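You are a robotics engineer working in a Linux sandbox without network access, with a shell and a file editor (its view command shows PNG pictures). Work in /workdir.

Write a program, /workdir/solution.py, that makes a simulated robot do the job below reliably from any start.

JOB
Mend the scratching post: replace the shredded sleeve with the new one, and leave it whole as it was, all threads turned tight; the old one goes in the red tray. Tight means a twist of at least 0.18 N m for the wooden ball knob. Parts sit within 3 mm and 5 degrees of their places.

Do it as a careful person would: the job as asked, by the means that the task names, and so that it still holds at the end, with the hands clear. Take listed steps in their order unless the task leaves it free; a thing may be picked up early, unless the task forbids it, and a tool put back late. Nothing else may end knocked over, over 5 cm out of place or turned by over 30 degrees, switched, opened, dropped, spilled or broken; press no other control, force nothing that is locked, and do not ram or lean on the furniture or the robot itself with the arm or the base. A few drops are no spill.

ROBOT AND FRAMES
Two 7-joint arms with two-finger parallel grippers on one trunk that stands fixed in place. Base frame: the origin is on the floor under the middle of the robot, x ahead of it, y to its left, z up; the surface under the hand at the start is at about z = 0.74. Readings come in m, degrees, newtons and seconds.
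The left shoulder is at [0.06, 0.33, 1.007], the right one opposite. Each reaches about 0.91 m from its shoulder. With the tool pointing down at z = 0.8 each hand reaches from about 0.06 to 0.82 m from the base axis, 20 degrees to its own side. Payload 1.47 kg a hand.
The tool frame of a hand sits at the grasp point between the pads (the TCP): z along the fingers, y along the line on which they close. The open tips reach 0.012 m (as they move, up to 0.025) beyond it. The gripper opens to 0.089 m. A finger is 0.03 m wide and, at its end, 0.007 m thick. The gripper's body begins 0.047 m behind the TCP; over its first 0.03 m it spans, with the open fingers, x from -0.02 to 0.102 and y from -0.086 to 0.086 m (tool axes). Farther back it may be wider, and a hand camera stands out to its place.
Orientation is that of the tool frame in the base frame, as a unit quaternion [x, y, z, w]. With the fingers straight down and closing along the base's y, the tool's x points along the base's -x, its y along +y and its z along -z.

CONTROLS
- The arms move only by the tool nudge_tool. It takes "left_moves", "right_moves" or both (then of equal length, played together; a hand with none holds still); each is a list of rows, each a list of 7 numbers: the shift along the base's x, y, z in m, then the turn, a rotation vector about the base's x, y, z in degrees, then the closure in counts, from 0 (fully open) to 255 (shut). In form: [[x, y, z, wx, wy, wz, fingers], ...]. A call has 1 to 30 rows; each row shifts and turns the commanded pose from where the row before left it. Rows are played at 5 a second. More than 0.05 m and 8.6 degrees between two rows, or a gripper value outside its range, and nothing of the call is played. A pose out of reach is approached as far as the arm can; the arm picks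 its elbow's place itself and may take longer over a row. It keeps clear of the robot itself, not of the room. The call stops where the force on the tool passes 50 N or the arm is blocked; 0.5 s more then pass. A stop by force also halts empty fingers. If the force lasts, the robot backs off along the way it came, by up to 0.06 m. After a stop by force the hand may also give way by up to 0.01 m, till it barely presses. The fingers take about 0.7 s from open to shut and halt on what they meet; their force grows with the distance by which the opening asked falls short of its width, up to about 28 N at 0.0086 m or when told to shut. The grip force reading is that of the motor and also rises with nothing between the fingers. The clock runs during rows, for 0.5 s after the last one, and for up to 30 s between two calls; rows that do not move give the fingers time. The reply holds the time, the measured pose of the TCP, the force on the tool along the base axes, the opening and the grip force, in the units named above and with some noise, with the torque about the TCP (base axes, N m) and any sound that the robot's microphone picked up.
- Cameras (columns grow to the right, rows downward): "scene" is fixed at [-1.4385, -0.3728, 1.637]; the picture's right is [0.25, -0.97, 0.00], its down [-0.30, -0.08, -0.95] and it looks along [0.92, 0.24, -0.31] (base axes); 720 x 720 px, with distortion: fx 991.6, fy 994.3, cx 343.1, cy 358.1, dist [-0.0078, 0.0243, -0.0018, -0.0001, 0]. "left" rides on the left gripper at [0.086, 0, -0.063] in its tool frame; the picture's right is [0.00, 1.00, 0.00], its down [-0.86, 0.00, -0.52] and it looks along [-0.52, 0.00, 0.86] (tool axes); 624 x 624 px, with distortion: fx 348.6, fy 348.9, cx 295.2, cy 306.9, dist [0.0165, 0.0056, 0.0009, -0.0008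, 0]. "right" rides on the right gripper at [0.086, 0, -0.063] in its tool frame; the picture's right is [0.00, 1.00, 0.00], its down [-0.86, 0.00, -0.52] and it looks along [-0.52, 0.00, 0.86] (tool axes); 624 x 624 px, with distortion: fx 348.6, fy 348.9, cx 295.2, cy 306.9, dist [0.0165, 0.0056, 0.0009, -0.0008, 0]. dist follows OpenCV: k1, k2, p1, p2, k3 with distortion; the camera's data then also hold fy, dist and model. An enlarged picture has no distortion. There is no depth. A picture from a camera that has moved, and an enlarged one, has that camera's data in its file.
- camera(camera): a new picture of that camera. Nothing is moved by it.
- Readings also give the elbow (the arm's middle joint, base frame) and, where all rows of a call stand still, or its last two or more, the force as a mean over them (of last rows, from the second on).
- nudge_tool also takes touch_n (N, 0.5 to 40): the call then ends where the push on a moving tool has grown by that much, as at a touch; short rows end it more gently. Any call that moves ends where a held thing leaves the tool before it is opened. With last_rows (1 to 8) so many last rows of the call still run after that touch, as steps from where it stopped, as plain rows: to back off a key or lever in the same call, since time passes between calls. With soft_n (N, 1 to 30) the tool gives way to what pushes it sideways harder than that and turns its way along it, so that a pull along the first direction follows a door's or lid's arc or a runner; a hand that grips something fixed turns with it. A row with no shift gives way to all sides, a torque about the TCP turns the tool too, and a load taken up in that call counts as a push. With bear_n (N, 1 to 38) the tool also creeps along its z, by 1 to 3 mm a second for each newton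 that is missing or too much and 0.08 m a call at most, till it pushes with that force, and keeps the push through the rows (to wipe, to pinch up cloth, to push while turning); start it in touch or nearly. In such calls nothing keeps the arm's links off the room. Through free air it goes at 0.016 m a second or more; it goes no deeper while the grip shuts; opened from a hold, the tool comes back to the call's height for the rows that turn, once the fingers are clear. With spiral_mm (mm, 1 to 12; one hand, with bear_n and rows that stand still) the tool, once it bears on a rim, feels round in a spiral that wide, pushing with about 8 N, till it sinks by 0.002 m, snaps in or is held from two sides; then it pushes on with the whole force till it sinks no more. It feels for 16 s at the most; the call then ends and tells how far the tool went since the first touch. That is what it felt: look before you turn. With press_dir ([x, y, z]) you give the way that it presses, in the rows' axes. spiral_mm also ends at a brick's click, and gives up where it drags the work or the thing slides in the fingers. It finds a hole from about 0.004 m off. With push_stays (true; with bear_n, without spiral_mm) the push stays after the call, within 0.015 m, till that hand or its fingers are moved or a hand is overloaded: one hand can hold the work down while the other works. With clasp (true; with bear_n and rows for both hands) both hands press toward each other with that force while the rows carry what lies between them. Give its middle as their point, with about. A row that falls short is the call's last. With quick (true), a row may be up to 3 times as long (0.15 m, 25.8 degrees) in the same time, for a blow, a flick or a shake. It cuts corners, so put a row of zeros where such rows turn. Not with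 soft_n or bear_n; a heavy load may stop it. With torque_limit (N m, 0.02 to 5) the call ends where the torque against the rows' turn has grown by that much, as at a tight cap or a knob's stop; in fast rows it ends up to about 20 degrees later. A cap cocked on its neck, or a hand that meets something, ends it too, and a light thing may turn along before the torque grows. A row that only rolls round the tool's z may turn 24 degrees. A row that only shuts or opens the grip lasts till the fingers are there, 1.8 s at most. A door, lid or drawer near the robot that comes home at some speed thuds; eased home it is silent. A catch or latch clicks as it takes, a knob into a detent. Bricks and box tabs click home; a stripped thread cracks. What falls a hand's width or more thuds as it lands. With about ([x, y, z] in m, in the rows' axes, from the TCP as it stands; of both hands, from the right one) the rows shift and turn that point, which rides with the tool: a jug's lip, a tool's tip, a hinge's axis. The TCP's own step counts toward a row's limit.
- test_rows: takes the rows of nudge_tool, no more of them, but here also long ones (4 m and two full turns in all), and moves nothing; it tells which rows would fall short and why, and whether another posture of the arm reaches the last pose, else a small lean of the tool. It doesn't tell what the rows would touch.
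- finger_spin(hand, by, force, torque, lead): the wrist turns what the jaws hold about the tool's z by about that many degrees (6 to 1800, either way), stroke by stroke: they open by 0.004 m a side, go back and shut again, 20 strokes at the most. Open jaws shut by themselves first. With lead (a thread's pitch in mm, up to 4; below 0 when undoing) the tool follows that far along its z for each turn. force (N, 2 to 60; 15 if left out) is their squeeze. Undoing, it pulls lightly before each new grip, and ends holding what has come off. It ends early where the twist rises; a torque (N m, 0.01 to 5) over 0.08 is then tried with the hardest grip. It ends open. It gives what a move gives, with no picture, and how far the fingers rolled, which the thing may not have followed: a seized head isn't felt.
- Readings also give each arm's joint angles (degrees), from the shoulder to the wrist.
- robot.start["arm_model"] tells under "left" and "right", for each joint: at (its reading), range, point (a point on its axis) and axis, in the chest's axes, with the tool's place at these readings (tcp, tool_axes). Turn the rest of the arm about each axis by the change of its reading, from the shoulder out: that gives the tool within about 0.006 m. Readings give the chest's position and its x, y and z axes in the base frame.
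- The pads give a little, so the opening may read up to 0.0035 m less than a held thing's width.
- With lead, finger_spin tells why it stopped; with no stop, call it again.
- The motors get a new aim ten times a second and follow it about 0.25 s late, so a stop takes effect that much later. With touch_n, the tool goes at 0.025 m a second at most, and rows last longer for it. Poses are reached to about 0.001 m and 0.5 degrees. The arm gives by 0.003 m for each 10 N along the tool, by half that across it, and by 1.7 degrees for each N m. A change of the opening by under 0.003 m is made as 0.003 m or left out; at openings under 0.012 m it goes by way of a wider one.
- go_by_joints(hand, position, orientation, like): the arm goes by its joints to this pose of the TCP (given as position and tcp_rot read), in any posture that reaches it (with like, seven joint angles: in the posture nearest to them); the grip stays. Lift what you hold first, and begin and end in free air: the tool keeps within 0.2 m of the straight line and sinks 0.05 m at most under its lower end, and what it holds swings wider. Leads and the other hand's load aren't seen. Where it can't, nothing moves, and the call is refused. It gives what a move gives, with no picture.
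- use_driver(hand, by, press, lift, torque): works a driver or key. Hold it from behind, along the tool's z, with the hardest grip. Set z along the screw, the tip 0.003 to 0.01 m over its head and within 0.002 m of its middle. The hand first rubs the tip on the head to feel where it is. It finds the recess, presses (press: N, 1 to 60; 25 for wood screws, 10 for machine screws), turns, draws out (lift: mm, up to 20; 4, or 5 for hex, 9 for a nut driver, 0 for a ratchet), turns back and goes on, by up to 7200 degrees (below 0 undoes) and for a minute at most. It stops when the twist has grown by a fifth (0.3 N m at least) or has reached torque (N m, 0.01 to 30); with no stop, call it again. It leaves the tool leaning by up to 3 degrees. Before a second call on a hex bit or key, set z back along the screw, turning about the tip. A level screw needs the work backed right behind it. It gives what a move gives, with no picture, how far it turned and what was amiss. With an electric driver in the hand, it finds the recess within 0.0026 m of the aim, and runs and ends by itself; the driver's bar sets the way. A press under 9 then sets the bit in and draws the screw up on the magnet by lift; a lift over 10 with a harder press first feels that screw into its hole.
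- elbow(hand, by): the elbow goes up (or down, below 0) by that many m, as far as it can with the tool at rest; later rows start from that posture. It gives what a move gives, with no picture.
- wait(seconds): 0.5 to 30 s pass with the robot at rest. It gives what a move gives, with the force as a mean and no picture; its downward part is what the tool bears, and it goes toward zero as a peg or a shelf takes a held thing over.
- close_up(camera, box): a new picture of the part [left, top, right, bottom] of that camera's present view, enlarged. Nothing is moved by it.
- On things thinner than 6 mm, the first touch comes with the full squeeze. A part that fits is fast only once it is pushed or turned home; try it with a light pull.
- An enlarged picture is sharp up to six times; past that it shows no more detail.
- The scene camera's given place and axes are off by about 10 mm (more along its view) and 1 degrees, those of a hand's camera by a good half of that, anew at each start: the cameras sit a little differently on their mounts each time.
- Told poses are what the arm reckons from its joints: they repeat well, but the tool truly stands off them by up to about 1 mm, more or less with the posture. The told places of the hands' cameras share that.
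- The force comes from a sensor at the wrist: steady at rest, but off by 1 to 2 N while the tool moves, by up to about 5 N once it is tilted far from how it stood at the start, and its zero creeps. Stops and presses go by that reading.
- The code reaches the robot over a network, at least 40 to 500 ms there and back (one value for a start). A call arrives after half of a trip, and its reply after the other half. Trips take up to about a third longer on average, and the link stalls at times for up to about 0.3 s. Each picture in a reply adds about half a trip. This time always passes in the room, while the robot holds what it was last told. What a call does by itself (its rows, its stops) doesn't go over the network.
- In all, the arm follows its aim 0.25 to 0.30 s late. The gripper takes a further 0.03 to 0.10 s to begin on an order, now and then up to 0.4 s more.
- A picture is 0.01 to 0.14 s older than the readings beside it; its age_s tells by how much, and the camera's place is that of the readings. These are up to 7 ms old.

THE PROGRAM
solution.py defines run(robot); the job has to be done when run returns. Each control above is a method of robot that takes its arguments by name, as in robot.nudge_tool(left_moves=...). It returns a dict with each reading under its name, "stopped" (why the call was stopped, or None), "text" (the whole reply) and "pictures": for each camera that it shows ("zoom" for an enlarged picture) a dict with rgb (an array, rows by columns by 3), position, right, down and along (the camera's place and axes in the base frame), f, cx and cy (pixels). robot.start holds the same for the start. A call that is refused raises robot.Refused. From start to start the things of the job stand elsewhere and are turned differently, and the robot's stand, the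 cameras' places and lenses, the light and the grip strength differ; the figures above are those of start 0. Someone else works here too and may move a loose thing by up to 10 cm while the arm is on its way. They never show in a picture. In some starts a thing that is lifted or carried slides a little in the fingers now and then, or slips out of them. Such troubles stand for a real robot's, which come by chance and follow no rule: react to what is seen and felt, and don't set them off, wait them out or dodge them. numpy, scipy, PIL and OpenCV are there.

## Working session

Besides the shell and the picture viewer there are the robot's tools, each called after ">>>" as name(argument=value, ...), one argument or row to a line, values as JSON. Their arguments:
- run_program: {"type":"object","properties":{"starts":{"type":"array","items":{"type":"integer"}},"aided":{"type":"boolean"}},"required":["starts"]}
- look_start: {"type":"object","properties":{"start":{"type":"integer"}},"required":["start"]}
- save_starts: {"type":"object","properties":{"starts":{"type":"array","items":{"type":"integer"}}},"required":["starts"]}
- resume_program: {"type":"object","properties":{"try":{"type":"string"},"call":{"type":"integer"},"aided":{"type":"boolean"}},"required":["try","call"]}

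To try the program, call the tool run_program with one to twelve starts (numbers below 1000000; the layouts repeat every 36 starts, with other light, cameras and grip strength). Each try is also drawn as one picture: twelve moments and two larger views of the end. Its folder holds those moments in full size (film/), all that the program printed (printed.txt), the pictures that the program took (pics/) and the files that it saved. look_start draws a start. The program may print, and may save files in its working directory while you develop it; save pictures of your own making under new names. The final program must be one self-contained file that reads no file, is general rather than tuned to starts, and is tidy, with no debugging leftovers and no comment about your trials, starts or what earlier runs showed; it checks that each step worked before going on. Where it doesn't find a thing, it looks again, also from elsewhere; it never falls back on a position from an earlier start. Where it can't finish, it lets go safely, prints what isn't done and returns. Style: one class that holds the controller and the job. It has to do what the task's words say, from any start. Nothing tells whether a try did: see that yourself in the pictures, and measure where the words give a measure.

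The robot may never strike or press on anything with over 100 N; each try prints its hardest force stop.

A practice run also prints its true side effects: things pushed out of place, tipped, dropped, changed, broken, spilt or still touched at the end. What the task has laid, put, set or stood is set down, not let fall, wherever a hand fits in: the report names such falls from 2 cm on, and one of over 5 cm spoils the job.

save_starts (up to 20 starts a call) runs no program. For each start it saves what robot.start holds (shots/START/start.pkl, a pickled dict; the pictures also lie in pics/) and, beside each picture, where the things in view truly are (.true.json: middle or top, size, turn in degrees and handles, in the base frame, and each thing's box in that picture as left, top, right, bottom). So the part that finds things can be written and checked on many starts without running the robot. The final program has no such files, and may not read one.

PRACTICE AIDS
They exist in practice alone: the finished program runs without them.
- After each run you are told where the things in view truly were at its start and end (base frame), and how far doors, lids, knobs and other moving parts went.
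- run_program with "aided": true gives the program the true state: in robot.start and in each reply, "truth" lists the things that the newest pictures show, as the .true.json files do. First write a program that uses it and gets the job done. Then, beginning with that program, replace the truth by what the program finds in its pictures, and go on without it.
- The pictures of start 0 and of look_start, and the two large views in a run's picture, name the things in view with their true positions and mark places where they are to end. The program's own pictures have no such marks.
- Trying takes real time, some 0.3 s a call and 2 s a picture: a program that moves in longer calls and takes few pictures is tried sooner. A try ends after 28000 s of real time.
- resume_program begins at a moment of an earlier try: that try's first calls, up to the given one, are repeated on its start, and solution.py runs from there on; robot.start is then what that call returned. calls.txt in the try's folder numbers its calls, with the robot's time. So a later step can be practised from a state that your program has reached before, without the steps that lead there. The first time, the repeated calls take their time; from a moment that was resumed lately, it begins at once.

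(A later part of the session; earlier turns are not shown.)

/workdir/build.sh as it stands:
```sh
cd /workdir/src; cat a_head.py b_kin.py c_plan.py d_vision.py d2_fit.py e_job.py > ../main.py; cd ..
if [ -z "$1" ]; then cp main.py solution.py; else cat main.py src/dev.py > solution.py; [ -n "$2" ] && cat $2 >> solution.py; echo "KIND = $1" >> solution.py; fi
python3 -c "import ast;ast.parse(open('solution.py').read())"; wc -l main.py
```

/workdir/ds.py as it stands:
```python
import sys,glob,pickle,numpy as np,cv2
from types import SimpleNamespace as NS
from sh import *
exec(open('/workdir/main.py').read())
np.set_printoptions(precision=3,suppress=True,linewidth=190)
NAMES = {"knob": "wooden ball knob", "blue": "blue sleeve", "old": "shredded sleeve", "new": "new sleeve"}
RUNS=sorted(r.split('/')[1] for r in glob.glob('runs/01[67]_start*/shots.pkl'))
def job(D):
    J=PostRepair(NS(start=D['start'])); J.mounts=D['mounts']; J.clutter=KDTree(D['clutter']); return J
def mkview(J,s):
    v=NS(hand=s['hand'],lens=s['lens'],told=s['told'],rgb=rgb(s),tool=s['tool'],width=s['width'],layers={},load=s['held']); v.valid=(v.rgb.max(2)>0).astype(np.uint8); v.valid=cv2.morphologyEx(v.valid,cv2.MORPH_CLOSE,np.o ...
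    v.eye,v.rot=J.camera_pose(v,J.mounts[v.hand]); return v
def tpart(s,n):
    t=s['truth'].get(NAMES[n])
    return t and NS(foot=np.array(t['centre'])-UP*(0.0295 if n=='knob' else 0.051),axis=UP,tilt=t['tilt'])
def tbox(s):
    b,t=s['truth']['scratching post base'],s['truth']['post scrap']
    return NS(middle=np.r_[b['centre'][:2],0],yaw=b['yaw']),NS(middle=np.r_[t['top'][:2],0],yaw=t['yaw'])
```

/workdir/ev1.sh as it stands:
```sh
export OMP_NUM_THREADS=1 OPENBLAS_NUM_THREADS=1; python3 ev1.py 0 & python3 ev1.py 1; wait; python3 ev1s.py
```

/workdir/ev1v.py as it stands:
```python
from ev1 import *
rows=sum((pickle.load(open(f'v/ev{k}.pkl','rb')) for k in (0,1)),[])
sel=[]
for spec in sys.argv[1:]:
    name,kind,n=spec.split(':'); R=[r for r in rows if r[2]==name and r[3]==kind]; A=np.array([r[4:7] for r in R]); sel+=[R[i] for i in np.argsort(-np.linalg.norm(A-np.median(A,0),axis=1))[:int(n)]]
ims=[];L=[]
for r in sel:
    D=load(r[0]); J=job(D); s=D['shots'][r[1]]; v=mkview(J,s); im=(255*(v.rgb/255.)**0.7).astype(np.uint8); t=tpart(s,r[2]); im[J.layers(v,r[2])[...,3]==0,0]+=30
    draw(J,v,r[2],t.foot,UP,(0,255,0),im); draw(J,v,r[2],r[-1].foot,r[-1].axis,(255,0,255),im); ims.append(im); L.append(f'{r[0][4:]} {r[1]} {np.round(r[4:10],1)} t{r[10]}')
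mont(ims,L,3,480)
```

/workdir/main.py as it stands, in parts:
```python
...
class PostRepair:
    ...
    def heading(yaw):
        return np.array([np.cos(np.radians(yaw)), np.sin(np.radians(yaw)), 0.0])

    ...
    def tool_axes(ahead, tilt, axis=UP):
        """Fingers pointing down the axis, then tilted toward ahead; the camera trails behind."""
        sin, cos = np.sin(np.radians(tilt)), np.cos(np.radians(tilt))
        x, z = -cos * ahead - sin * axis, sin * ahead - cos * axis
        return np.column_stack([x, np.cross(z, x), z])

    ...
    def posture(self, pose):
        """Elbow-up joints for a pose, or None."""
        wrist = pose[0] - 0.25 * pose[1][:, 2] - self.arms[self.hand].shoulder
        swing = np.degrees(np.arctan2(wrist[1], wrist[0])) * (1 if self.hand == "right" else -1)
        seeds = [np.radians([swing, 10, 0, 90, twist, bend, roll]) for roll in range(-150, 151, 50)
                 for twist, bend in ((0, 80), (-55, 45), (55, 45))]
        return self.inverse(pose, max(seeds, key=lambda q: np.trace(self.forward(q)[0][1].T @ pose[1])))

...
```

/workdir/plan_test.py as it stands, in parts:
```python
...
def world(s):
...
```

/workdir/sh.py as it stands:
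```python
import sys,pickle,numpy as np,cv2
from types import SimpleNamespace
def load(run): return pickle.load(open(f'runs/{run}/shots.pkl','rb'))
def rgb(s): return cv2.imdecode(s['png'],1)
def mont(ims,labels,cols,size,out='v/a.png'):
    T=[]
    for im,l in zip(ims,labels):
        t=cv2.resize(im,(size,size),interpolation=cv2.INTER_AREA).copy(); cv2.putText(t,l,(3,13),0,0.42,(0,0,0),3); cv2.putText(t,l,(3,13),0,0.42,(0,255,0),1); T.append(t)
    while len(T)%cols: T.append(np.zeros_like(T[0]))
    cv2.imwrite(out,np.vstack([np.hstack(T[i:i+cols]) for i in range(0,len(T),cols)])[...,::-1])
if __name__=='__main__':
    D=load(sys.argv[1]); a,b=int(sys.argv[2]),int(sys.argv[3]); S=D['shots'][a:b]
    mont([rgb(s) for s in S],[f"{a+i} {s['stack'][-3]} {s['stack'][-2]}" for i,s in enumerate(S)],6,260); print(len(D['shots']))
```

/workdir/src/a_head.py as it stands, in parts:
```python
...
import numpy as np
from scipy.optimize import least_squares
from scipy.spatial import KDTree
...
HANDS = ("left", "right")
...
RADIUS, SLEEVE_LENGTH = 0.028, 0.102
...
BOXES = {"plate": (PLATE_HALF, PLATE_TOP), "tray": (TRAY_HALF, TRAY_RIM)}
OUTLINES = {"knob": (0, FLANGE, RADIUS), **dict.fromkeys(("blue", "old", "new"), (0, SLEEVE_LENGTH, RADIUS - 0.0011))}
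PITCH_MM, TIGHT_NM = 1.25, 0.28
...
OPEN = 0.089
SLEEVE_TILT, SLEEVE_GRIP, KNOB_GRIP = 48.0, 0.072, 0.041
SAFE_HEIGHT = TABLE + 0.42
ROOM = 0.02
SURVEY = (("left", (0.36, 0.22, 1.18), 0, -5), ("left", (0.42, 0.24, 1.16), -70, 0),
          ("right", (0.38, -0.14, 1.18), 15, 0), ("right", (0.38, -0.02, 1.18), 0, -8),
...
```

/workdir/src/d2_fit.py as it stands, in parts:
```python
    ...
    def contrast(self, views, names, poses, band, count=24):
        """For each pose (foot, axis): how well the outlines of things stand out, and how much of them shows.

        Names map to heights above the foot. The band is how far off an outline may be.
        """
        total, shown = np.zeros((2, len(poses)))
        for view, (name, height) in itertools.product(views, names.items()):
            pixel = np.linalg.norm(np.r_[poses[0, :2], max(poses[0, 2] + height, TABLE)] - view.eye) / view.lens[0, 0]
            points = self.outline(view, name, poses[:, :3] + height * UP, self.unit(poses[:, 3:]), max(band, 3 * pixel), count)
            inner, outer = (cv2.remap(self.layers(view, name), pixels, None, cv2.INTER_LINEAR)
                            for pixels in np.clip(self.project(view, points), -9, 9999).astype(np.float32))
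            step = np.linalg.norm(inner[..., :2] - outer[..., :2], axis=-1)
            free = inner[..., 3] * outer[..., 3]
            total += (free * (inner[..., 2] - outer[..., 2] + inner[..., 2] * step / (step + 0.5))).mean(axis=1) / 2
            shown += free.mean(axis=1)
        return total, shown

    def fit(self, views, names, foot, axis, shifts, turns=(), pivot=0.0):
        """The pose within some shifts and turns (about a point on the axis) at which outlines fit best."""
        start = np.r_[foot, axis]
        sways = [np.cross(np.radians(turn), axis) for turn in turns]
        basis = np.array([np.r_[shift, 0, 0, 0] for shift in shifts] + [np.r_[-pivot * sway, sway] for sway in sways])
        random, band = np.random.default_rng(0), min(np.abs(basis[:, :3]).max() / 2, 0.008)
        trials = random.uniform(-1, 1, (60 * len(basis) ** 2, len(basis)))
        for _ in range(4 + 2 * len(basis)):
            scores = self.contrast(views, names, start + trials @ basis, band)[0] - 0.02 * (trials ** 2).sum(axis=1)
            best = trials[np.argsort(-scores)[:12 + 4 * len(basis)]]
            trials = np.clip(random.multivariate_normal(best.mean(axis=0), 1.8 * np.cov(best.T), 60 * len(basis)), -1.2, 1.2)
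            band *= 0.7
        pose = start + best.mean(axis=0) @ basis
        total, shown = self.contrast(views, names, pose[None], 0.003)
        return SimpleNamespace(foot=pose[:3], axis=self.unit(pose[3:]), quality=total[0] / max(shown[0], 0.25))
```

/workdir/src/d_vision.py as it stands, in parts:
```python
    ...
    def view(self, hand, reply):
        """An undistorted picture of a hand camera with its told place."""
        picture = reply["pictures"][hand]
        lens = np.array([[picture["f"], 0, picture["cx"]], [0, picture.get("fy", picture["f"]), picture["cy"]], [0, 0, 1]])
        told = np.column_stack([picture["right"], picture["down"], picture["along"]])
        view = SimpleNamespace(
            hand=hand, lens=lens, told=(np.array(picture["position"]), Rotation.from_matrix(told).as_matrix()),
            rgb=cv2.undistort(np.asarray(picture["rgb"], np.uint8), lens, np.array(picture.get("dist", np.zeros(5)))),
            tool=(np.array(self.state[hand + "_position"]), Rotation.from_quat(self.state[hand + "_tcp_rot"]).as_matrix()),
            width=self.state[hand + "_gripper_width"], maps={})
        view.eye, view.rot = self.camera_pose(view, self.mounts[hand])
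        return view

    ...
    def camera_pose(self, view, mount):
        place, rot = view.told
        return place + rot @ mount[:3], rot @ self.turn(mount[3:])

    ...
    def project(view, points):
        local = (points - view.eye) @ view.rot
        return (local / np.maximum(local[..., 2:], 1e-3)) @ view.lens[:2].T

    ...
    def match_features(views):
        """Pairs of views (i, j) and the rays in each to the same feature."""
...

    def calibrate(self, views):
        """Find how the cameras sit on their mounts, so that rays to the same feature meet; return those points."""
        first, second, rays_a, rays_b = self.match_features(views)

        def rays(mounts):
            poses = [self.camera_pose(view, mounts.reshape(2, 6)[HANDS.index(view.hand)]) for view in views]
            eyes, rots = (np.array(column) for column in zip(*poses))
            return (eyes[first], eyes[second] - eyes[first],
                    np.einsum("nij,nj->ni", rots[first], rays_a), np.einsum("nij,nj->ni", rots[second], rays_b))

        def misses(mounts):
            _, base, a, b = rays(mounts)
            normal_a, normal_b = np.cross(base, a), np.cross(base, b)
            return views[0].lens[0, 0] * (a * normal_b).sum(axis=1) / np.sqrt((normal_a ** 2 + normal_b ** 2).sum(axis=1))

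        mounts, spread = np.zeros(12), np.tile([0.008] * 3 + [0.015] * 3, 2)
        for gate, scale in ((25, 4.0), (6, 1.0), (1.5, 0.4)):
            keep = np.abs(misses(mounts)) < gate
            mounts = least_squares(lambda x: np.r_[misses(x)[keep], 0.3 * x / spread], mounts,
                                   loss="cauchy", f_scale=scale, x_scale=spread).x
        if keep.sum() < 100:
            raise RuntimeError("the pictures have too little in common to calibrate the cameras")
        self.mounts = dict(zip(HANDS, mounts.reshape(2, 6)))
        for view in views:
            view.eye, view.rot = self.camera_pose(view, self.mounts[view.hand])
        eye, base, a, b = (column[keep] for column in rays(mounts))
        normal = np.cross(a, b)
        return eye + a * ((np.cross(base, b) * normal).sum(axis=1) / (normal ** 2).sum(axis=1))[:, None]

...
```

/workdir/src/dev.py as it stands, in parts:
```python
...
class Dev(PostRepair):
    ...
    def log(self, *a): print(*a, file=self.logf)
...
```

View /workdir/v/a.png

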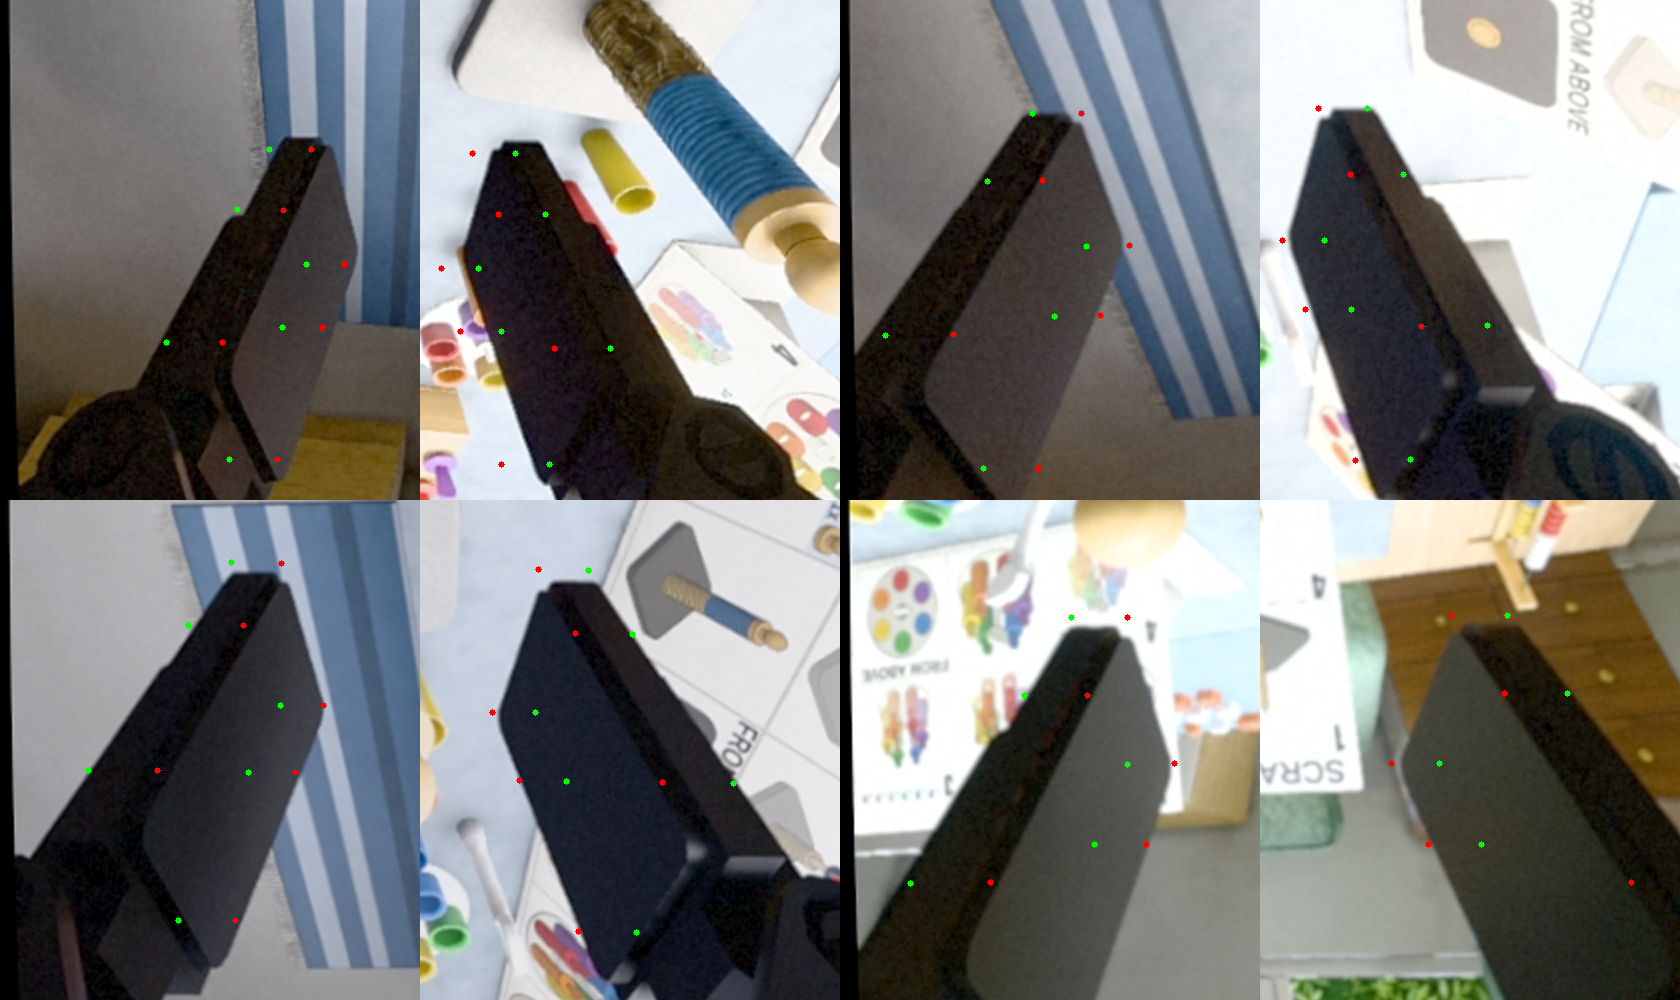

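```bash
cd /workdir && python3 - <<'EOF'
def sub(f,a,b,n=1):
    s=open(f).read(); assert a in s,(f,a); open(f,'w').write(s.replace(a,b,n))
sub('src/a_head.py','from scipy.optimize','from scipy.ndimage import map_coordinates\nfrom scipy.optimize')
sub('src/a_head.py','SLEEVE_TILT, SLEEVE_GRIP','''FINGER_EDGES = np.array([[(0.015, 0.0068, -0.001), (0.015, 0.0068, 0.01)], [(0.015, 0.006, 0.0115), (0.015, 0.003, 0.0115)],
                         [(0.01, 0.0004, 0.0115), (-0.01, 0.0004, 0.0115)], [(-0.015, 0.0004, 0.008), (-0.015, 0.0004, -0.02)]])
SLEEVE_TILT, SLEEVE_GRIP''')
sub('src/d_vision.py','''    def calibrate(self, views):
        """Find how the cameras sit on their mounts, so that rays to the same feature meet; return those points."""
        first, second, rays_a, rays_b = self.match_features(views)
''','''    def finger_target(self, views):
        """A view of an open hand, points on its fingers' edges, and each pixel's distance from those edges."""
        brightest = np.max([cv2.cvtColor(view.rgb, cv2.COLOR_RGB2GRAY) for view in views], axis=0)
        clear = cv2.threshold(brightest, 0, 1, cv2.THRESH_OTSU)[1]
        distance = cv2.distanceTransform(clear, cv2.DIST_L2, 0) - cv2.distanceTransform(1 - clear, cv2.DIST_L2, 0)
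        edges = np.linspace(FINGER_EDGES[:, 0], FINGER_EDGES[:, 1], 25).reshape(-1, 3) + [0, views[-1].width / 2, 0]
        place, rot = views[-1].tool
        return views[-1], place + np.vstack([edges, edges * [1, -1, 1]]) @ rot.T, cv2.GaussianBlur(distance, (0, 0), 1)

    def calibrate(self, views):
        """Find how the cameras sit: rays to the same feature meet, and the fingers show where they are.

        Returns the features' places.
        """
        first, second, rays_a, rays_b = self.match_features(views)
        targets = [self.finger_target([view for view in views if view.hand == hand]) for hand in HANDS]

        def finger_misses(mounts):
            for (view, edges, distance), mount in zip(targets, mounts.reshape(2, 6)):
                view.eye, view.rot = self.camera_pose(view, mount)
                yield map_coordinates(distance, self.project(view, edges).T[::-1], order=1, output=float, mode="nearest")
''')
sub('src/d_vision.py','''        for gate, scale in ((25, 4.0), (6, 1.0), (1.5, 0.4)):
            keep = np.abs(misses(mounts)) < gate
            mounts = least_squares(lambda x: np.r_[misses(x)[keep], 0.3 * x / spread], mounts,
                                   loss="cauchy", f_scale=scale, x_scale=spread).x
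''','''        for gate, scale, finger_weight in ((25, 4.0, 0), (6, 1.0, 0), (6, 4.0, 1), (3, 0.7, 1)):
            keep = np.abs(misses(mounts)) < gate
            mounts = least_squares(
                lambda x: np.r_[misses(x)[keep], finger_weight * np.ravel([*finger_misses(x)]), 0.3 * x / spread],
                mounts, loss="cauchy", f_scale=scale, x_scale=spread).x
        self.dbg = np.array([*finger_misses(mounts)]), misses(mounts)[keep]
''')
sub('src/d_vision.py','''            width=self.state[hand + "_gripper_width"], maps={})''','''            valid=cv2.undistort(np.ones(picture["rgb"].shape[:2], np.uint8), lens, np.array(picture.get("dist", np.zeros(5)))),
            width=self.state[hand + "_gripper_width"], load=self.held, layers={})''')
sub('ds.py',"J.mounts=D['mounts'];","J.mounts=MOUNTS.get(str(D['mounts']['right']),D['mounts']);")
sub('ds.py',"def job(D):","import os\nMOUNTS={k:v for f in glob.glob('v/mounts*.pkl') for k,v in pickle.load(open(f,'rb')).items()}\ndef job(D):")
EOF
bash build.sh Aided; cat > cal1.py <<'EOF'
from ds import *
import time
out={}
for run in RUNS[int(sys.argv[1])::2]:
    D=load(run); J=job(D); V=[mkview(J,s) for s in D['shots'][:9]]; t0=time.time(); J.calibrate(V); out[str(D['mounts']['right'])]=J.mounts
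    F,E=J.dbg; txt=run[4:].ljust(8)
    for h,v,f in zip(HANDS,(V[3],V[8]),F):
        # apparent shift of the TCP in the tool frame between old and new mounts
        e0,R0=J.camera_pose(v,D['mounts'][h]); e1,R1=J.camera_pose(v,J.mounts[h]); p,R=v.tool
        txt+=f" | {((e1+R1@(R0.T@(p-e0))-p)@R*1e3).round(1)} {f.reshape(2,25,4).mean((0,1)).round(1)} {f.std():.1f}"
    print(txt,'epi %.2f'%np.median(np.abs(E)),len(E),'t%.0f'%(time.time()-t0),flush=True)
pickle.dump(out,open(f'v/mounts{sys.argv[1]}.pkl','wb'))
EOF
export OMP_NUM_THREADS=1 OPENBLAS_NUM_THREADS=1; python3 cal1.py 0 & python3 cal1.py 1; wait
```

```text
871 main.py
start0   | [-0.1 -1.2 -0.3] [ -5.1   0.7  -0.2 -13.2] 13.1 | [ 0.1  0.1 -0.2] [-3.9  0.1 -0.2  0. ] 1.7 epi 0.29 1319 t2
start12  | [ 5.  -3.  -5.5] [-10.5   0.2   1.  -21.8] 16.0 | [-1.7 -3.3 -1.5] [-3.4  0.2 -0.3 -2. ] 2.3 epi 0.57 705 t3
start23  | [1.2 0.1 1.2] [-4.7  0.1 -0.  -0.2] 2.1 | [ 0.5 -0.3  0.3] [-3.9  0.5 -0.4  0.2] 1.8 epi 0.25 1901 t2
start33  | [1.  0.3 3.4] [-3.9  0.3 -0.4  0.2] 1.8 | [-0.1 -1.6  2.8] [-3.3  0.3 -0.5  0.2] 1.5 epi 0.28 2137 t3
start12  | [ 5.5 -2.5 -3.1] [-11.    0.6   1.  -21.8] 16.1 | [-0.6 -0.9  0.4] [-3.5  0.2 -0.3 -1.7] 2.3 epi 0.48 687 t2
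start23  | [2.3 0.4 0.3] [-4.6  0.1 -0.1 -0. ] 2.0 | [ 1.7 -0.7 -0.1] [-3.9  0.4 -0.6  0.2] 1.8 epi 0.24 1909 t2
start31  | [ 0.6  0.5 -2.6] [-4.4  0.4 -0.4 -0.2] 2.0 | [ 1.   0.4 -1.3] [-4.3  0.2 -0.2  0. ] 1.9 epi 0.31 1885 t3
start37  | [-0.2 -1.1 -0.3] [-3.7  0.5 -0.2  0.2] 1.8 | [ 1.9 -0.2 -0.4] [-3.7  0.4 -0.4  0.2] 1.7 epi 0.30 1804 t3
start39  | [ 0.9  0.1 -1.2] [-4.   0.2 -0.2  0.1] 1.8 | [ 0.9  0.3 -1.3] [-3.6  0.6 -0.3  0.2] 1.7 epi 0.23 1987 t3
start40  | [-1.1 -0.7  1.9] [-4.   0.2 -0.3  0.4] 1.8 | [-1.  -0.2  0.9] [-3.7  0.2 -0.7  0.3] 1.6 epi 0.26 1936 t3
start43  | [-0.  -0.2 -0.9] [-3.3  0.4 -0.2 -0. ] 1.5 | [ 0.7 -0.4  0.2] [-3.2  0.5 -0.9  0.3] 1.5 epi 0.28 1812 t3
start50  | [ 0.2  0.1 -1.1] [-3.3  0.1 -0.5  0.1] 1.5 | [ 0.3  1.  -1.1] [-3.6  0.3 -0.5  0.3] 1.6 epi 0.32 1419 t3
start54  | [ 0.2 -0.4  1.6] [-5.3  0.2 -0.3 -5.6] 6.5 | [0.3 0.4 1.7] [-3.1  0.2 -0.8  0.2] 1.4 epi 0.21 1452 t3
start58  | [0.5 0.2 0.6] [-4.3  0.1 -0.3 -3. ] 4.4 | [ 0.1 -0.3  0.6] [-3.7  0.4 -0.3 -0.3] 1.9 epi 0.24 1610 t3
start61  | [ 1.   0.3 -1.7] [-4.4  0.2 -0.3  0.1] 2.0 | [ 1.3 -0.4 -1.3] [-3.4  1.2 -0.4 -0.2] 1.8 epi 0.24 2447 t4
start64  | [ 0.2 -0.2 -0.7] [-3.2  0.2 -0.3 -0.5] 1.7 | [ 0.3  0.2 -0.6] [-3.3  0.4 -0.8  0.2] 1.5 epi 0.26 1468 t3
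```

```bash
cd /workdir && python3 - <<'EOF'
from ds import *
ims=[];L=[]
D=load('017_start12')
for i,s in enumerate(D['shots'][:9]): ims.append(rgb(s)); L.append(f"{i} {s['hand']}")
for run in ('017_start12','016_start0','017_start54'):
    S=[s for s in load(run)['shots'][:9] if s['hand']=='left']; b=np.max([cv2.cvtColor(rgb(s),cv2.COLOR_RGB2GRAY) for s in S],0); t,c=cv2.threshold(b,0,255,cv2.THRESH_OTSU); ims.append(np.dstack([b,b,c])); L.append(f'{run} {t}')
mont(ims,L,4,330)
EOF
```

```text
(no output)
```

View /workdir/v/a.png

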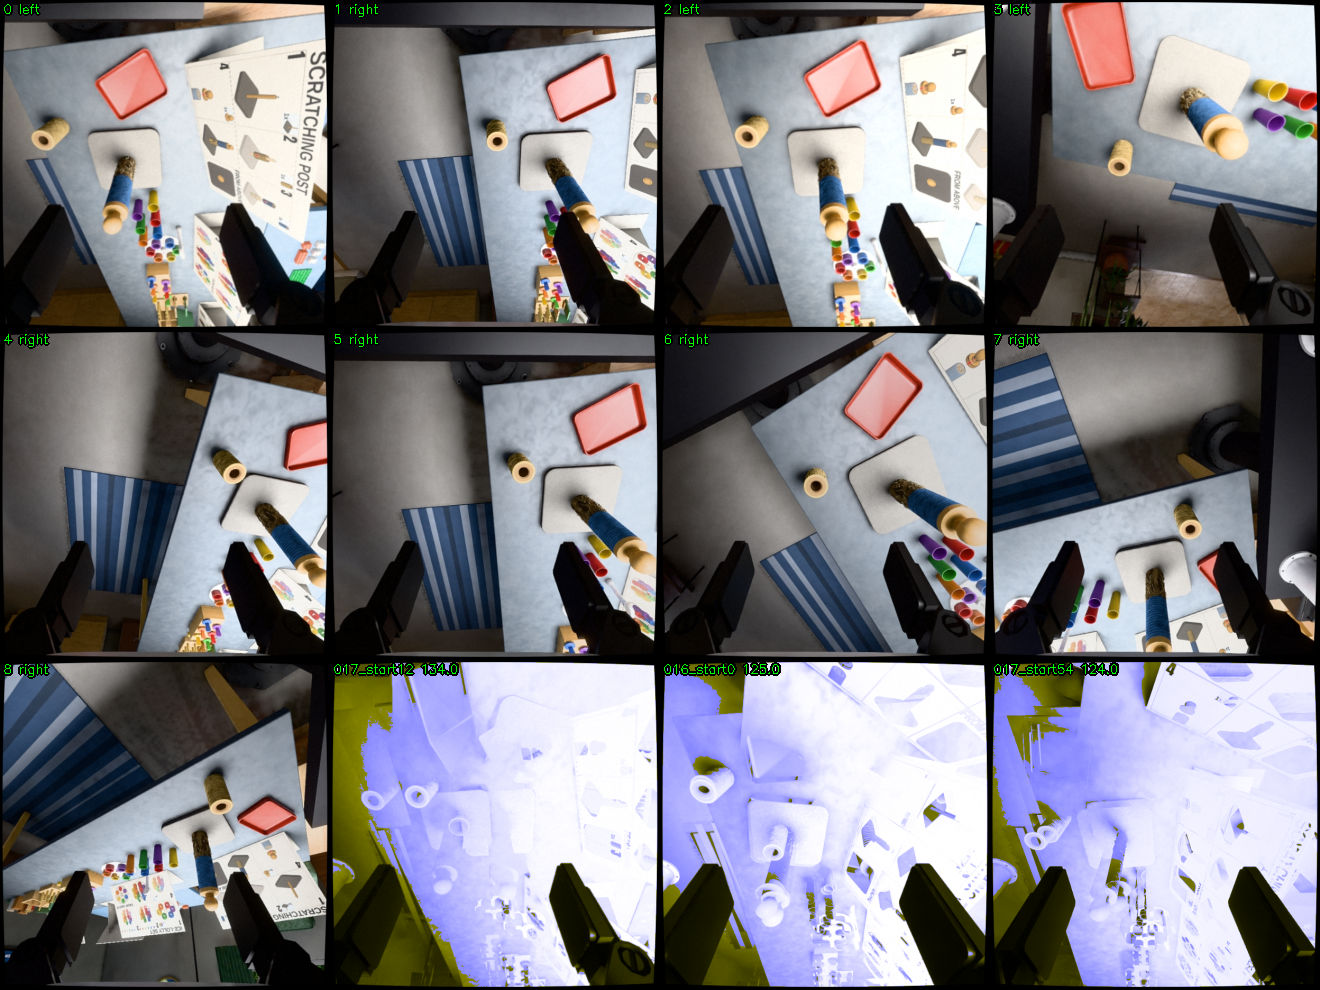

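```bash
cd /workdir && python3 - <<'EOF'
def sub(f,a,b,n=1):
    s=open(f).read(); assert a in s,(f,a); open(f,'w').write(s.replace(a,b,n))
sub('src/a_head.py','[(0.015, 0.0068, -0.001), (0.015, 0.0068, 0.01)]','[(0.015, 0.0081, -0.001), (0.015, 0.0081, 0.01)]')
sub('src/d_vision.py','cv2.threshold(brightest, 0, 1, cv2.THRESH_OTSU)[1]','cv2.threshold((45 * np.log(brightest + 10.0)).astype(np.uint8), 0, 1, cv2.THRESH_OTSU)[1]')
sub('src/d_vision.py','''        for gate, scale, finger_weight in ((25, 4.0, 0), (6, 1.0, 0), (6, 4.0, 1), (3, 0.7, 1)):
            keep = np.abs(misses(mounts)) < gate
            mounts = least_squares(
                lambda x: np.r_[misses(x)[keep], finger_weight * np.ravel([*finger_misses(x)]), 0.3 * x / spread],
''','''        for gate, finger_gate, scale in ((25, 0, 4.0), (6, 0, 1.0), (6, 14, 3.0), (3, 4, 0.7)):
            keep, sure = np.abs(misses(mounts)) < gate, np.abs([*finger_misses(mounts)]) < finger_gate
            mounts = least_squares(
                lambda x: np.r_[misses(x)[keep], np.array([*finger_misses(x)])[sure], 0.3 * x / spread],
''')
sub('src/a_head.py','''SURVEY = (("left", (0.36, 0.22, 1.18), 0, -5), ("left", (0.42, 0.24, 1.16), -70, 0),''','''SURVEY = (("left", (0.36, 0.22, 1.18), 0, -5), ("left", (0.42, 0.24, 1.16), -70, 0), ("left", (0.46, 0.1, 1.16), 55, 8),''')
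EOF
bash build.sh Aided; export OMP_NUM_THREADS=1 OPENBLAS_NUM_THREADS=1; rm v/mounts*; python3 cal1.py 0 >v/c0 & python3 cal1.py 1 > v/c1; wait; cat v/c0 v/c1 | cut -c1-130 | grep "start12\|start0\|start5\|start61"; bash ev1.sh; python3 - <<'EOF'
from plan_test import *
J=world(12); J.hand='left'
print(np.degrees(J.posture((np.array([0.46,0.1,1.16]),J.tool_axes(J.heading(55),8)))).round())
EOF
```

```text
871 main.py
start0   | [ 0.1 -1.1 -0.1] [0.3 0.  0.  1.3] 0.6 | [ 0.4  0.2 -0.1] [ 0.4 -0.4  0.1  1.1] 0.7 epi 0.29 1322 t2
start12  | [0.2 0.5 2.7] [ 1.  -0.5 -0.1  0.4] 1.3 | [-0.6 -0.8  0.7] [ 1.3 -0.1  0.4  0.8] 0.7 epi 0.38 692 t3
start54  | [ 0.4 -0.3  1.8] [-0.1  0.1 -0.2  0.4] 1.3 | [0.8 0.6 1.5] [ 0.8 -0.5  0.6  2.1] 1.0 epi 0.22 1452 t3
start61  | [ 1.1  0.4 -1.6] [ 0.2 -0.  -0.   1.3] 0.6 | [ 1.6 -0.5 -1.1] [ 0.9  0.6 -0.1  1. ] 0.8 epi 0.25 2446 t3
start12  | [-0.1 -0.   0.3] [ 1.  -0.8 -0.   0.5] 1.4 | [-1.7 -3.1 -1.2] [ 1.5 -0.1  0.3  0.7] 0.7 epi 0.36 707 t3
start50  | [ 0.6  0.2 -1.1] [ 1.1 -0.1  0.6  1.9] 0.9 | [ 0.7  1.  -1.1] [ 0.6 -0.2  0.4  1.9] 0.8 epi 0.33 1418 t3
start58  | [0.8 0.3 0.7] [ 0.5 -0.4  0.3  1. ] 1.2 | [ 0.4 -0.2  0.7] [ 1.2 -0.2  0.3  1.1] 1.3 epi 0.24 1610 t2
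knob near   52 mean [-0.4 -0.   0.   0.   0. ] sd [0.5 0.6 0.  0.  0.3] max [1.2 1.4 0.  0.  1.2] Q 0.34 0.62 t0.06
knob at     26 mean [-0.   0.1  0.   0.   0. ] sd [0.6 0.5 0.  0.  0.2] max [1.4 1.1 0.  0.  0.3] Q 0.55 0.64 t0.05
knob held   78 mean [ 0.1 -0.1 -1.3  0.2  0.1] sd [0.5 0.7 0.6 0.7 0.9] max [1.3 1.7 1.5 2.  2.1] Q 0.50 0.59 t0.18
blue near   53 mean [-0.  -0.2  0.   0.  -0. ] sd [1.  0.5 0.  0.  0.2] max [2.3 1.  0.  0.  0.5] Q 0.66 0.79 t0.05
blue at     26 mean [-0.1 -0.2  0.   0.   0. ] sd [0.8 0.5 0.  0.  0.2] max [1.9 1.2 0.  0.  0.3] Q 0.77 0.84 t0.05
blue held   80 mean [-0.3 -0.2 -0.2  1.5  0. ] sd [1.4 0.5 0.8 1.2 0.2] max [3.9 1.2 1.8 3.7 0.4] Q 0.74 0.85 t0.13
old  near   28 mean [-0.3 -0.   0.   0.   0. ] sd [1.4 0.6 0.  0.  0.2] max [3.7 1.4 0.  0.  0.3] Q 0.35 0.53 t0.05
old  at     15 mean [ 0.8 -0.   0.   0.  -0. ] sd [1.9 0.9 0.  0.  0.1] max [3.2 2.  0.  0.  0.4] Q 0.58 0.64 t0.05
old  held   38 mean [ 1.8  0.  -1.2  0.8 -0. ] sd [3.2 0.9 1.6 1.8 0.2] max [8.1 2.5 3.6 4.2 0.4] Q 0.49 0.64 t0.12
new  near   23 mean [-0.5 -0.1  0.   0.   0. ] sd [0.8 0.6 0.  0.  0.1] max [2.4 1.1 0.  0.  0.3] Q 0.51 0.71 t0.05
new  at     12 mean [-0.7  0.   0.   0.  -0. ] sd [0.6 0.4 0.  0.  0.1] max [1.1 0.7 0.  0.  0.2] Q 0.66 0.76 t0.05
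new  held   36 mean [-0.4 -0.1  0.1  1.3 -0. ] sd [1.5 0.6 0.9 1.2 0.1] max [3.6 1.3 2.4 3.4 0.3] Q 0.64 0.78 t0.13
start0   | -1.1 -0.2  0.4 ~0.9 |  0.1 -0.1  0.0 ~0.6 | -0.1 -0.9 -0.5 ~0.5 | -0.6 -0.7  0.0 ~0.6
start12  |  1.3  0.0 -0.7 ~1.7 | -0.4  0.1  0.0 ~0.6 |  0.8 -1.0 -2.0 ~0.4 | -0.2 -0.5  0.0 ~0.5
start23 
start33  |  1.3 -1.0 -0.9 ~1.7 |  0.4 -0.5  0.0 ~0.6 |  0.1  0.1 -1.5 ~0.7 | -0.8  0.6  0.0 ~0.3
start12  |  2.3 -0.4 -0.9 ~0.6 |  0.3 -0.4  0.0 ~0.3 | -0.3 -0.1 -1.4 ~0.6 | -0.5 -0.6  0.0 ~0.5
start23  | -1.7 -0.7  1.0 ~0.9 | -0.0 -0.7  0.0 ~0.6 |  0.1 -0.1 -1.2 ~0.5 | -0.2  0.2  0.0 ~0.4
start31  | -2.1 -0.6 -0.4 ~0.9 | -1.6 -0.2  0.0 ~1.0 |  0.2 -0.5 -1.6 ~0.0 | -0.2 -0.2  0.0 ~0.3
start37  |  0.1  0.1 -0.1 ~1.1 | -0.2  0.1  0.0 ~0.8 | -0.8 -1.1 -1.9 ~0.8 | -1.0 -0.9  0.0 ~0.6
start39  | -0.4 -0.5 -0.7 ~0.9 | -1.4 -0.6  0.0 ~0.6 |  0.2  0.7 -1.7 ~0.4 | -0.1  0.7  0.0 ~0.5
start40  |  1.2 -0.2 -0.8 ~1.5 | -0.1 -0.3  0.0 ~0.6 |  0.2  0.5 -1.1 ~0.9 | -0.7  0.1  0.0 ~0.3
start43  | -0.6 -0.0  1.0 ~1.4 |  0.5  0.1  0.0 ~0.7 |  0.3  0.1  0.2 ~0.0 |  0.1 -0.6  0.0 ~0.3
start50  | -0.6 -0.2  0.7 ~0.6 |  1.8  0.1  0.0 ~0.4 | -1.2  0.8  0.0 ~0.4
start54  | -0.1  0.2  0.1 ~0.9 |  0.2  0.0  0.0 ~0.6 |  0.1  0.1 -0.8 ~0.8 | -0.2 -0.2  0.0 ~0.3
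start58  | -0.5 -0.2  0.5 ~1.5 |  0.4  0.1  0.0 ~1.1 | -0.2  0.4 -0.6 ~0.7 |  0.2  0.1  0.0 ~0.2
start61  | -1.1  0.0  0.1 ~0.8 | -0.0 -0.1  0.0 ~0.6 |  0.9 -0.1 -1.5 ~0.6 | -0.0  0.0  0.0 ~0.5
start64  |  0.2  0.8 -1.1 ~1.0 | -0.9  0.5  0.0 ~0.7 | -0.0  0.6 -2.0 ~0.5 | -1.0  0.1  0.0 ~0.4
[ 36.  -1.  -1.  87.  -8.  94. -91.]
```

```bash
cd /workdir && python3 ev1v.py blue:held:2 new:held:1 old:held:2 old:near:1
```

```text
(no output)
```

View /workdir/v/a.png

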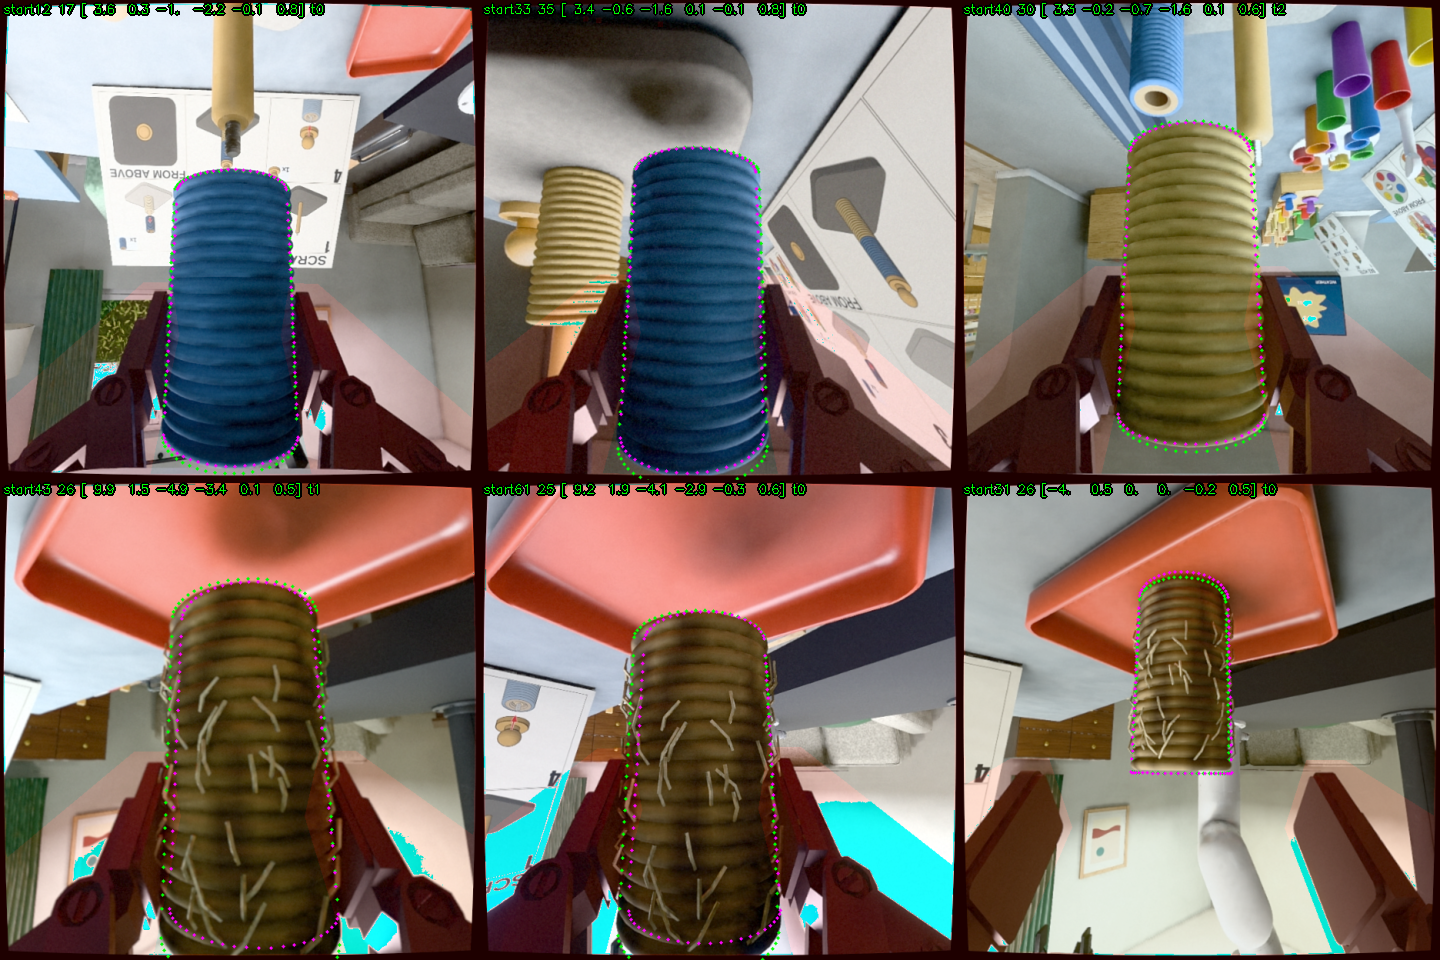

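```bash
cd /workdir && python3 - <<'EOF'
def sub(f,a,b,n=1):
    s=open(f).read(); assert a in s,(f,a); open(f,'w').write(s.replace(a,b,n))
sub('src/a_head.py','(0, SLEEVE_LENGTH, RADIUS - 0.0011)','(0.0007, SLEEVE_LENGTH - 0.0009, RADIUS - 0.0009)')
sub('src/d2_fit.py','- 0.02 * (trials ** 2).sum(axis=1)','- 0.03 * np.abs(trials).sum(axis=1)')
sub('src/d2_fit.py','''            step = np.linalg.norm(inner[..., :2] - outer[..., :2], axis=-1)
            free = inner[..., 3] * outer[..., 3]
            total += (free * (inner[..., 2] - outer[..., 2] + inner[..., 2] * step / (step + 0.5))).mean(axis=1) / 2
''','''            step = np.linalg.norm(inner[..., :2] - outer[..., :2], axis=-1)
            free = inner[..., 3] * outer[..., 3]
            total += (free * (PW * (inner[..., 2] - outer[..., 2]) + (1 - PW) * np.minimum(PK * inner[..., 2], 1) * step / (step + PC))).mean(axis=1)
''')
sub('ds.py',"import os\n","import os\nPW,PK,PC=eval(os.environ.get('P','0.5,1,0.5'))\n")
EOF
bash build.sh Aided; for P in 0.5,1,0.5 0.3,3,1.0 0.2,5,1.5; do echo P=$P; export P; bash ev1.sh | head -12 | grep -v " at "; done
```

```text
871 main.py
P=0.5,1,0.5
knob near   52 mean [-0.4 -0.   0.   0.   0. ] sd [0.5 0.6 0.  0.  0.3] max [1.2 1.4 0.  0.  1.2] Q 0.34 0.62 t0.05
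knob held   78 mean [ 0.1 -0.  -1.3  0.1  0.1] sd [0.5 0.7 0.6 0.4 0.7] max [1.3 1.7 1.3 1.4 2. ] Q 0.47 0.59 t0.16
blue near   53 mean [-0.4 -0.2  0.   0.  -0. ] sd [0.9 0.5 0.  0.  0.2] max [2.2 1.  0.  0.  0.5] Q 0.71 0.85 t0.05
blue held   80 mean [-0.1 -0.2 -0.5  0.5  0. ] sd [1.  0.5 0.7 0.8 0.2] max [3.  1.3 1.9 2.3 0.4] Q 0.75 0.87 t0.11
old  near   28 mean [-0.3 -0.1  0.   0.   0. ] sd [1.3 0.5 0.  0.  0.2] max [2.9 1.1 0.  0.  0.3] Q 0.36 0.56 t0.05
old  held   38 mean [ 1.2 -0.1 -1.2  0.3 -0. ] sd [1.8 0.7 1.2 0.9 0.2] max [5.9 1.8 3.2 4.  0.4] Q 0.51 0.64 t0.12
new  near   23 mean [-0.9 -0.1  0.   0.   0. ] sd [0.7 0.5 0.  0.  0.1] max [1.2 1.  0.  0.  0.3] Q 0.55 0.75 t0.05
new  held   36 mean [-0.1 -0.1 -0.3  0.3 -0. ] sd [1.  0.5 0.7 0.7 0.1] max [1.7 1.3 1.9 1.7 0.3] Q 0.67 0.80 t0.11
P=0.3,3,1.0
knob near   52 mean [-0.4 -0.   0.   0.   0. ] sd [0.5 0.6 0.  0.  0.3] max [1.2 1.4 0.  0.  1.2] Q 0.39 0.53 t0.05
knob held   78 mean [-0.  -0.  -1.1  0.1  0. ] sd [0.5 0.7 0.6 0.3 0.7] max [1.3 1.8 1.2 1.4 2.1] Q 0.45 0.53 t0.16
blue near   53 mean [-0.7 -0.2  0.   0.  -0. ] sd [0.8 0.5 0.  0.  0.2] max [2.1 0.9 0.  0.  0.5] Q 0.63 0.74 t0.05
blue held   80 mean [-0.3 -0.2 -0.5  0.5  0. ] sd [1.  0.5 0.7 0.8 0.2] max [2.8 1.3 1.9 2.8 0.4] Q 0.68 0.77 t0.11
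old  near   28 mean [-0.6 -0.1  0.   0.   0. ] sd [1.2 0.5 0.  0.  0.2] max [2.6 1.  0.  0.  0.3] Q 0.40 0.55 t0.05
old  held   38 mean [ 1.  -0.2 -1.1  0.3 -0. ] sd [1.8 0.6 1.3 0.5 0.2] max [5.8 1.4 4.5 1.5 0.4] Q 0.42 0.60 t0.12
new  near   23 mean [-1.2 -0.1  0.   0.   0. ] sd [0.6 0.5 0.  0.  0.1] max [1.2 1.  0.  0.  0.3] Q 0.58 0.66 t0.05
new  held   36 mean [-0.4 -0.1 -0.3  0.4 -0. ] sd [0.9 0.5 0.7 0.6 0.1] max [1.5 1.3 2.  1.9 0.3] Q 0.60 0.70 t0.11
P=0.2,5,1.5
knob near   52 mean [-0.4 -0.   0.   0.   0. ] sd [0.5 0.6 0.  0.  0.3] max [1.2 1.4 0.  0.  1.2] Q 0.36 0.45 t0.05
knob held   78 mean [-0.  -0.1 -1.1  0.1  0. ] sd [0.5 0.6 0.6 0.2 0.6] max [1.3 1.7 1.2 1.1 2.1] Q 0.40 0.46 t0.16
blue near   53 mean [-0.8 -0.2  0.   0.  -0. ] sd [0.8 0.5 0.  0.  0.2] max [1.9 0.9 0.  0.  0.5] Q 0.55 0.64 t0.05
blue held   80 mean [-0.2 -0.2 -0.5  0.5  0. ] sd [1.  0.5 0.8 0.7 0.2] max [2.5 1.3 1.9 2.7 0.4] Q 0.59 0.68 t0.11
old  near   28 mean [-0.8 -0.1  0.   0.   0. ] sd [1.1 0.5 0.  0.  0.2] max [2.4 1.  0.  0.  0.3] Q 0.36 0.48 t0.05
old  held   38 mean [ 0.8 -0.2 -1.1  0.3 -0. ] sd [1.5 0.6 1.  0.4 0.2] max [4.4 1.4 2.7 1.3 0.4] Q 0.42 0.54 t0.11
new  near   23 mean [-1.3 -0.1  0.   0.   0. ] sd [0.6 0.5 0.  0.  0.1] max [1.1 0.9 0.  0.  0.3] Q 0.50 0.56 t0.05
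new  held   36 mean [-0.3 -0.1 -1.1  0.4 -0. ] sd [1.  0.5 4.3 0.5 0.1] max [ 2.1  1.3 24.1  1.8  0.3] Q 0.34 0.60 t0.11
```

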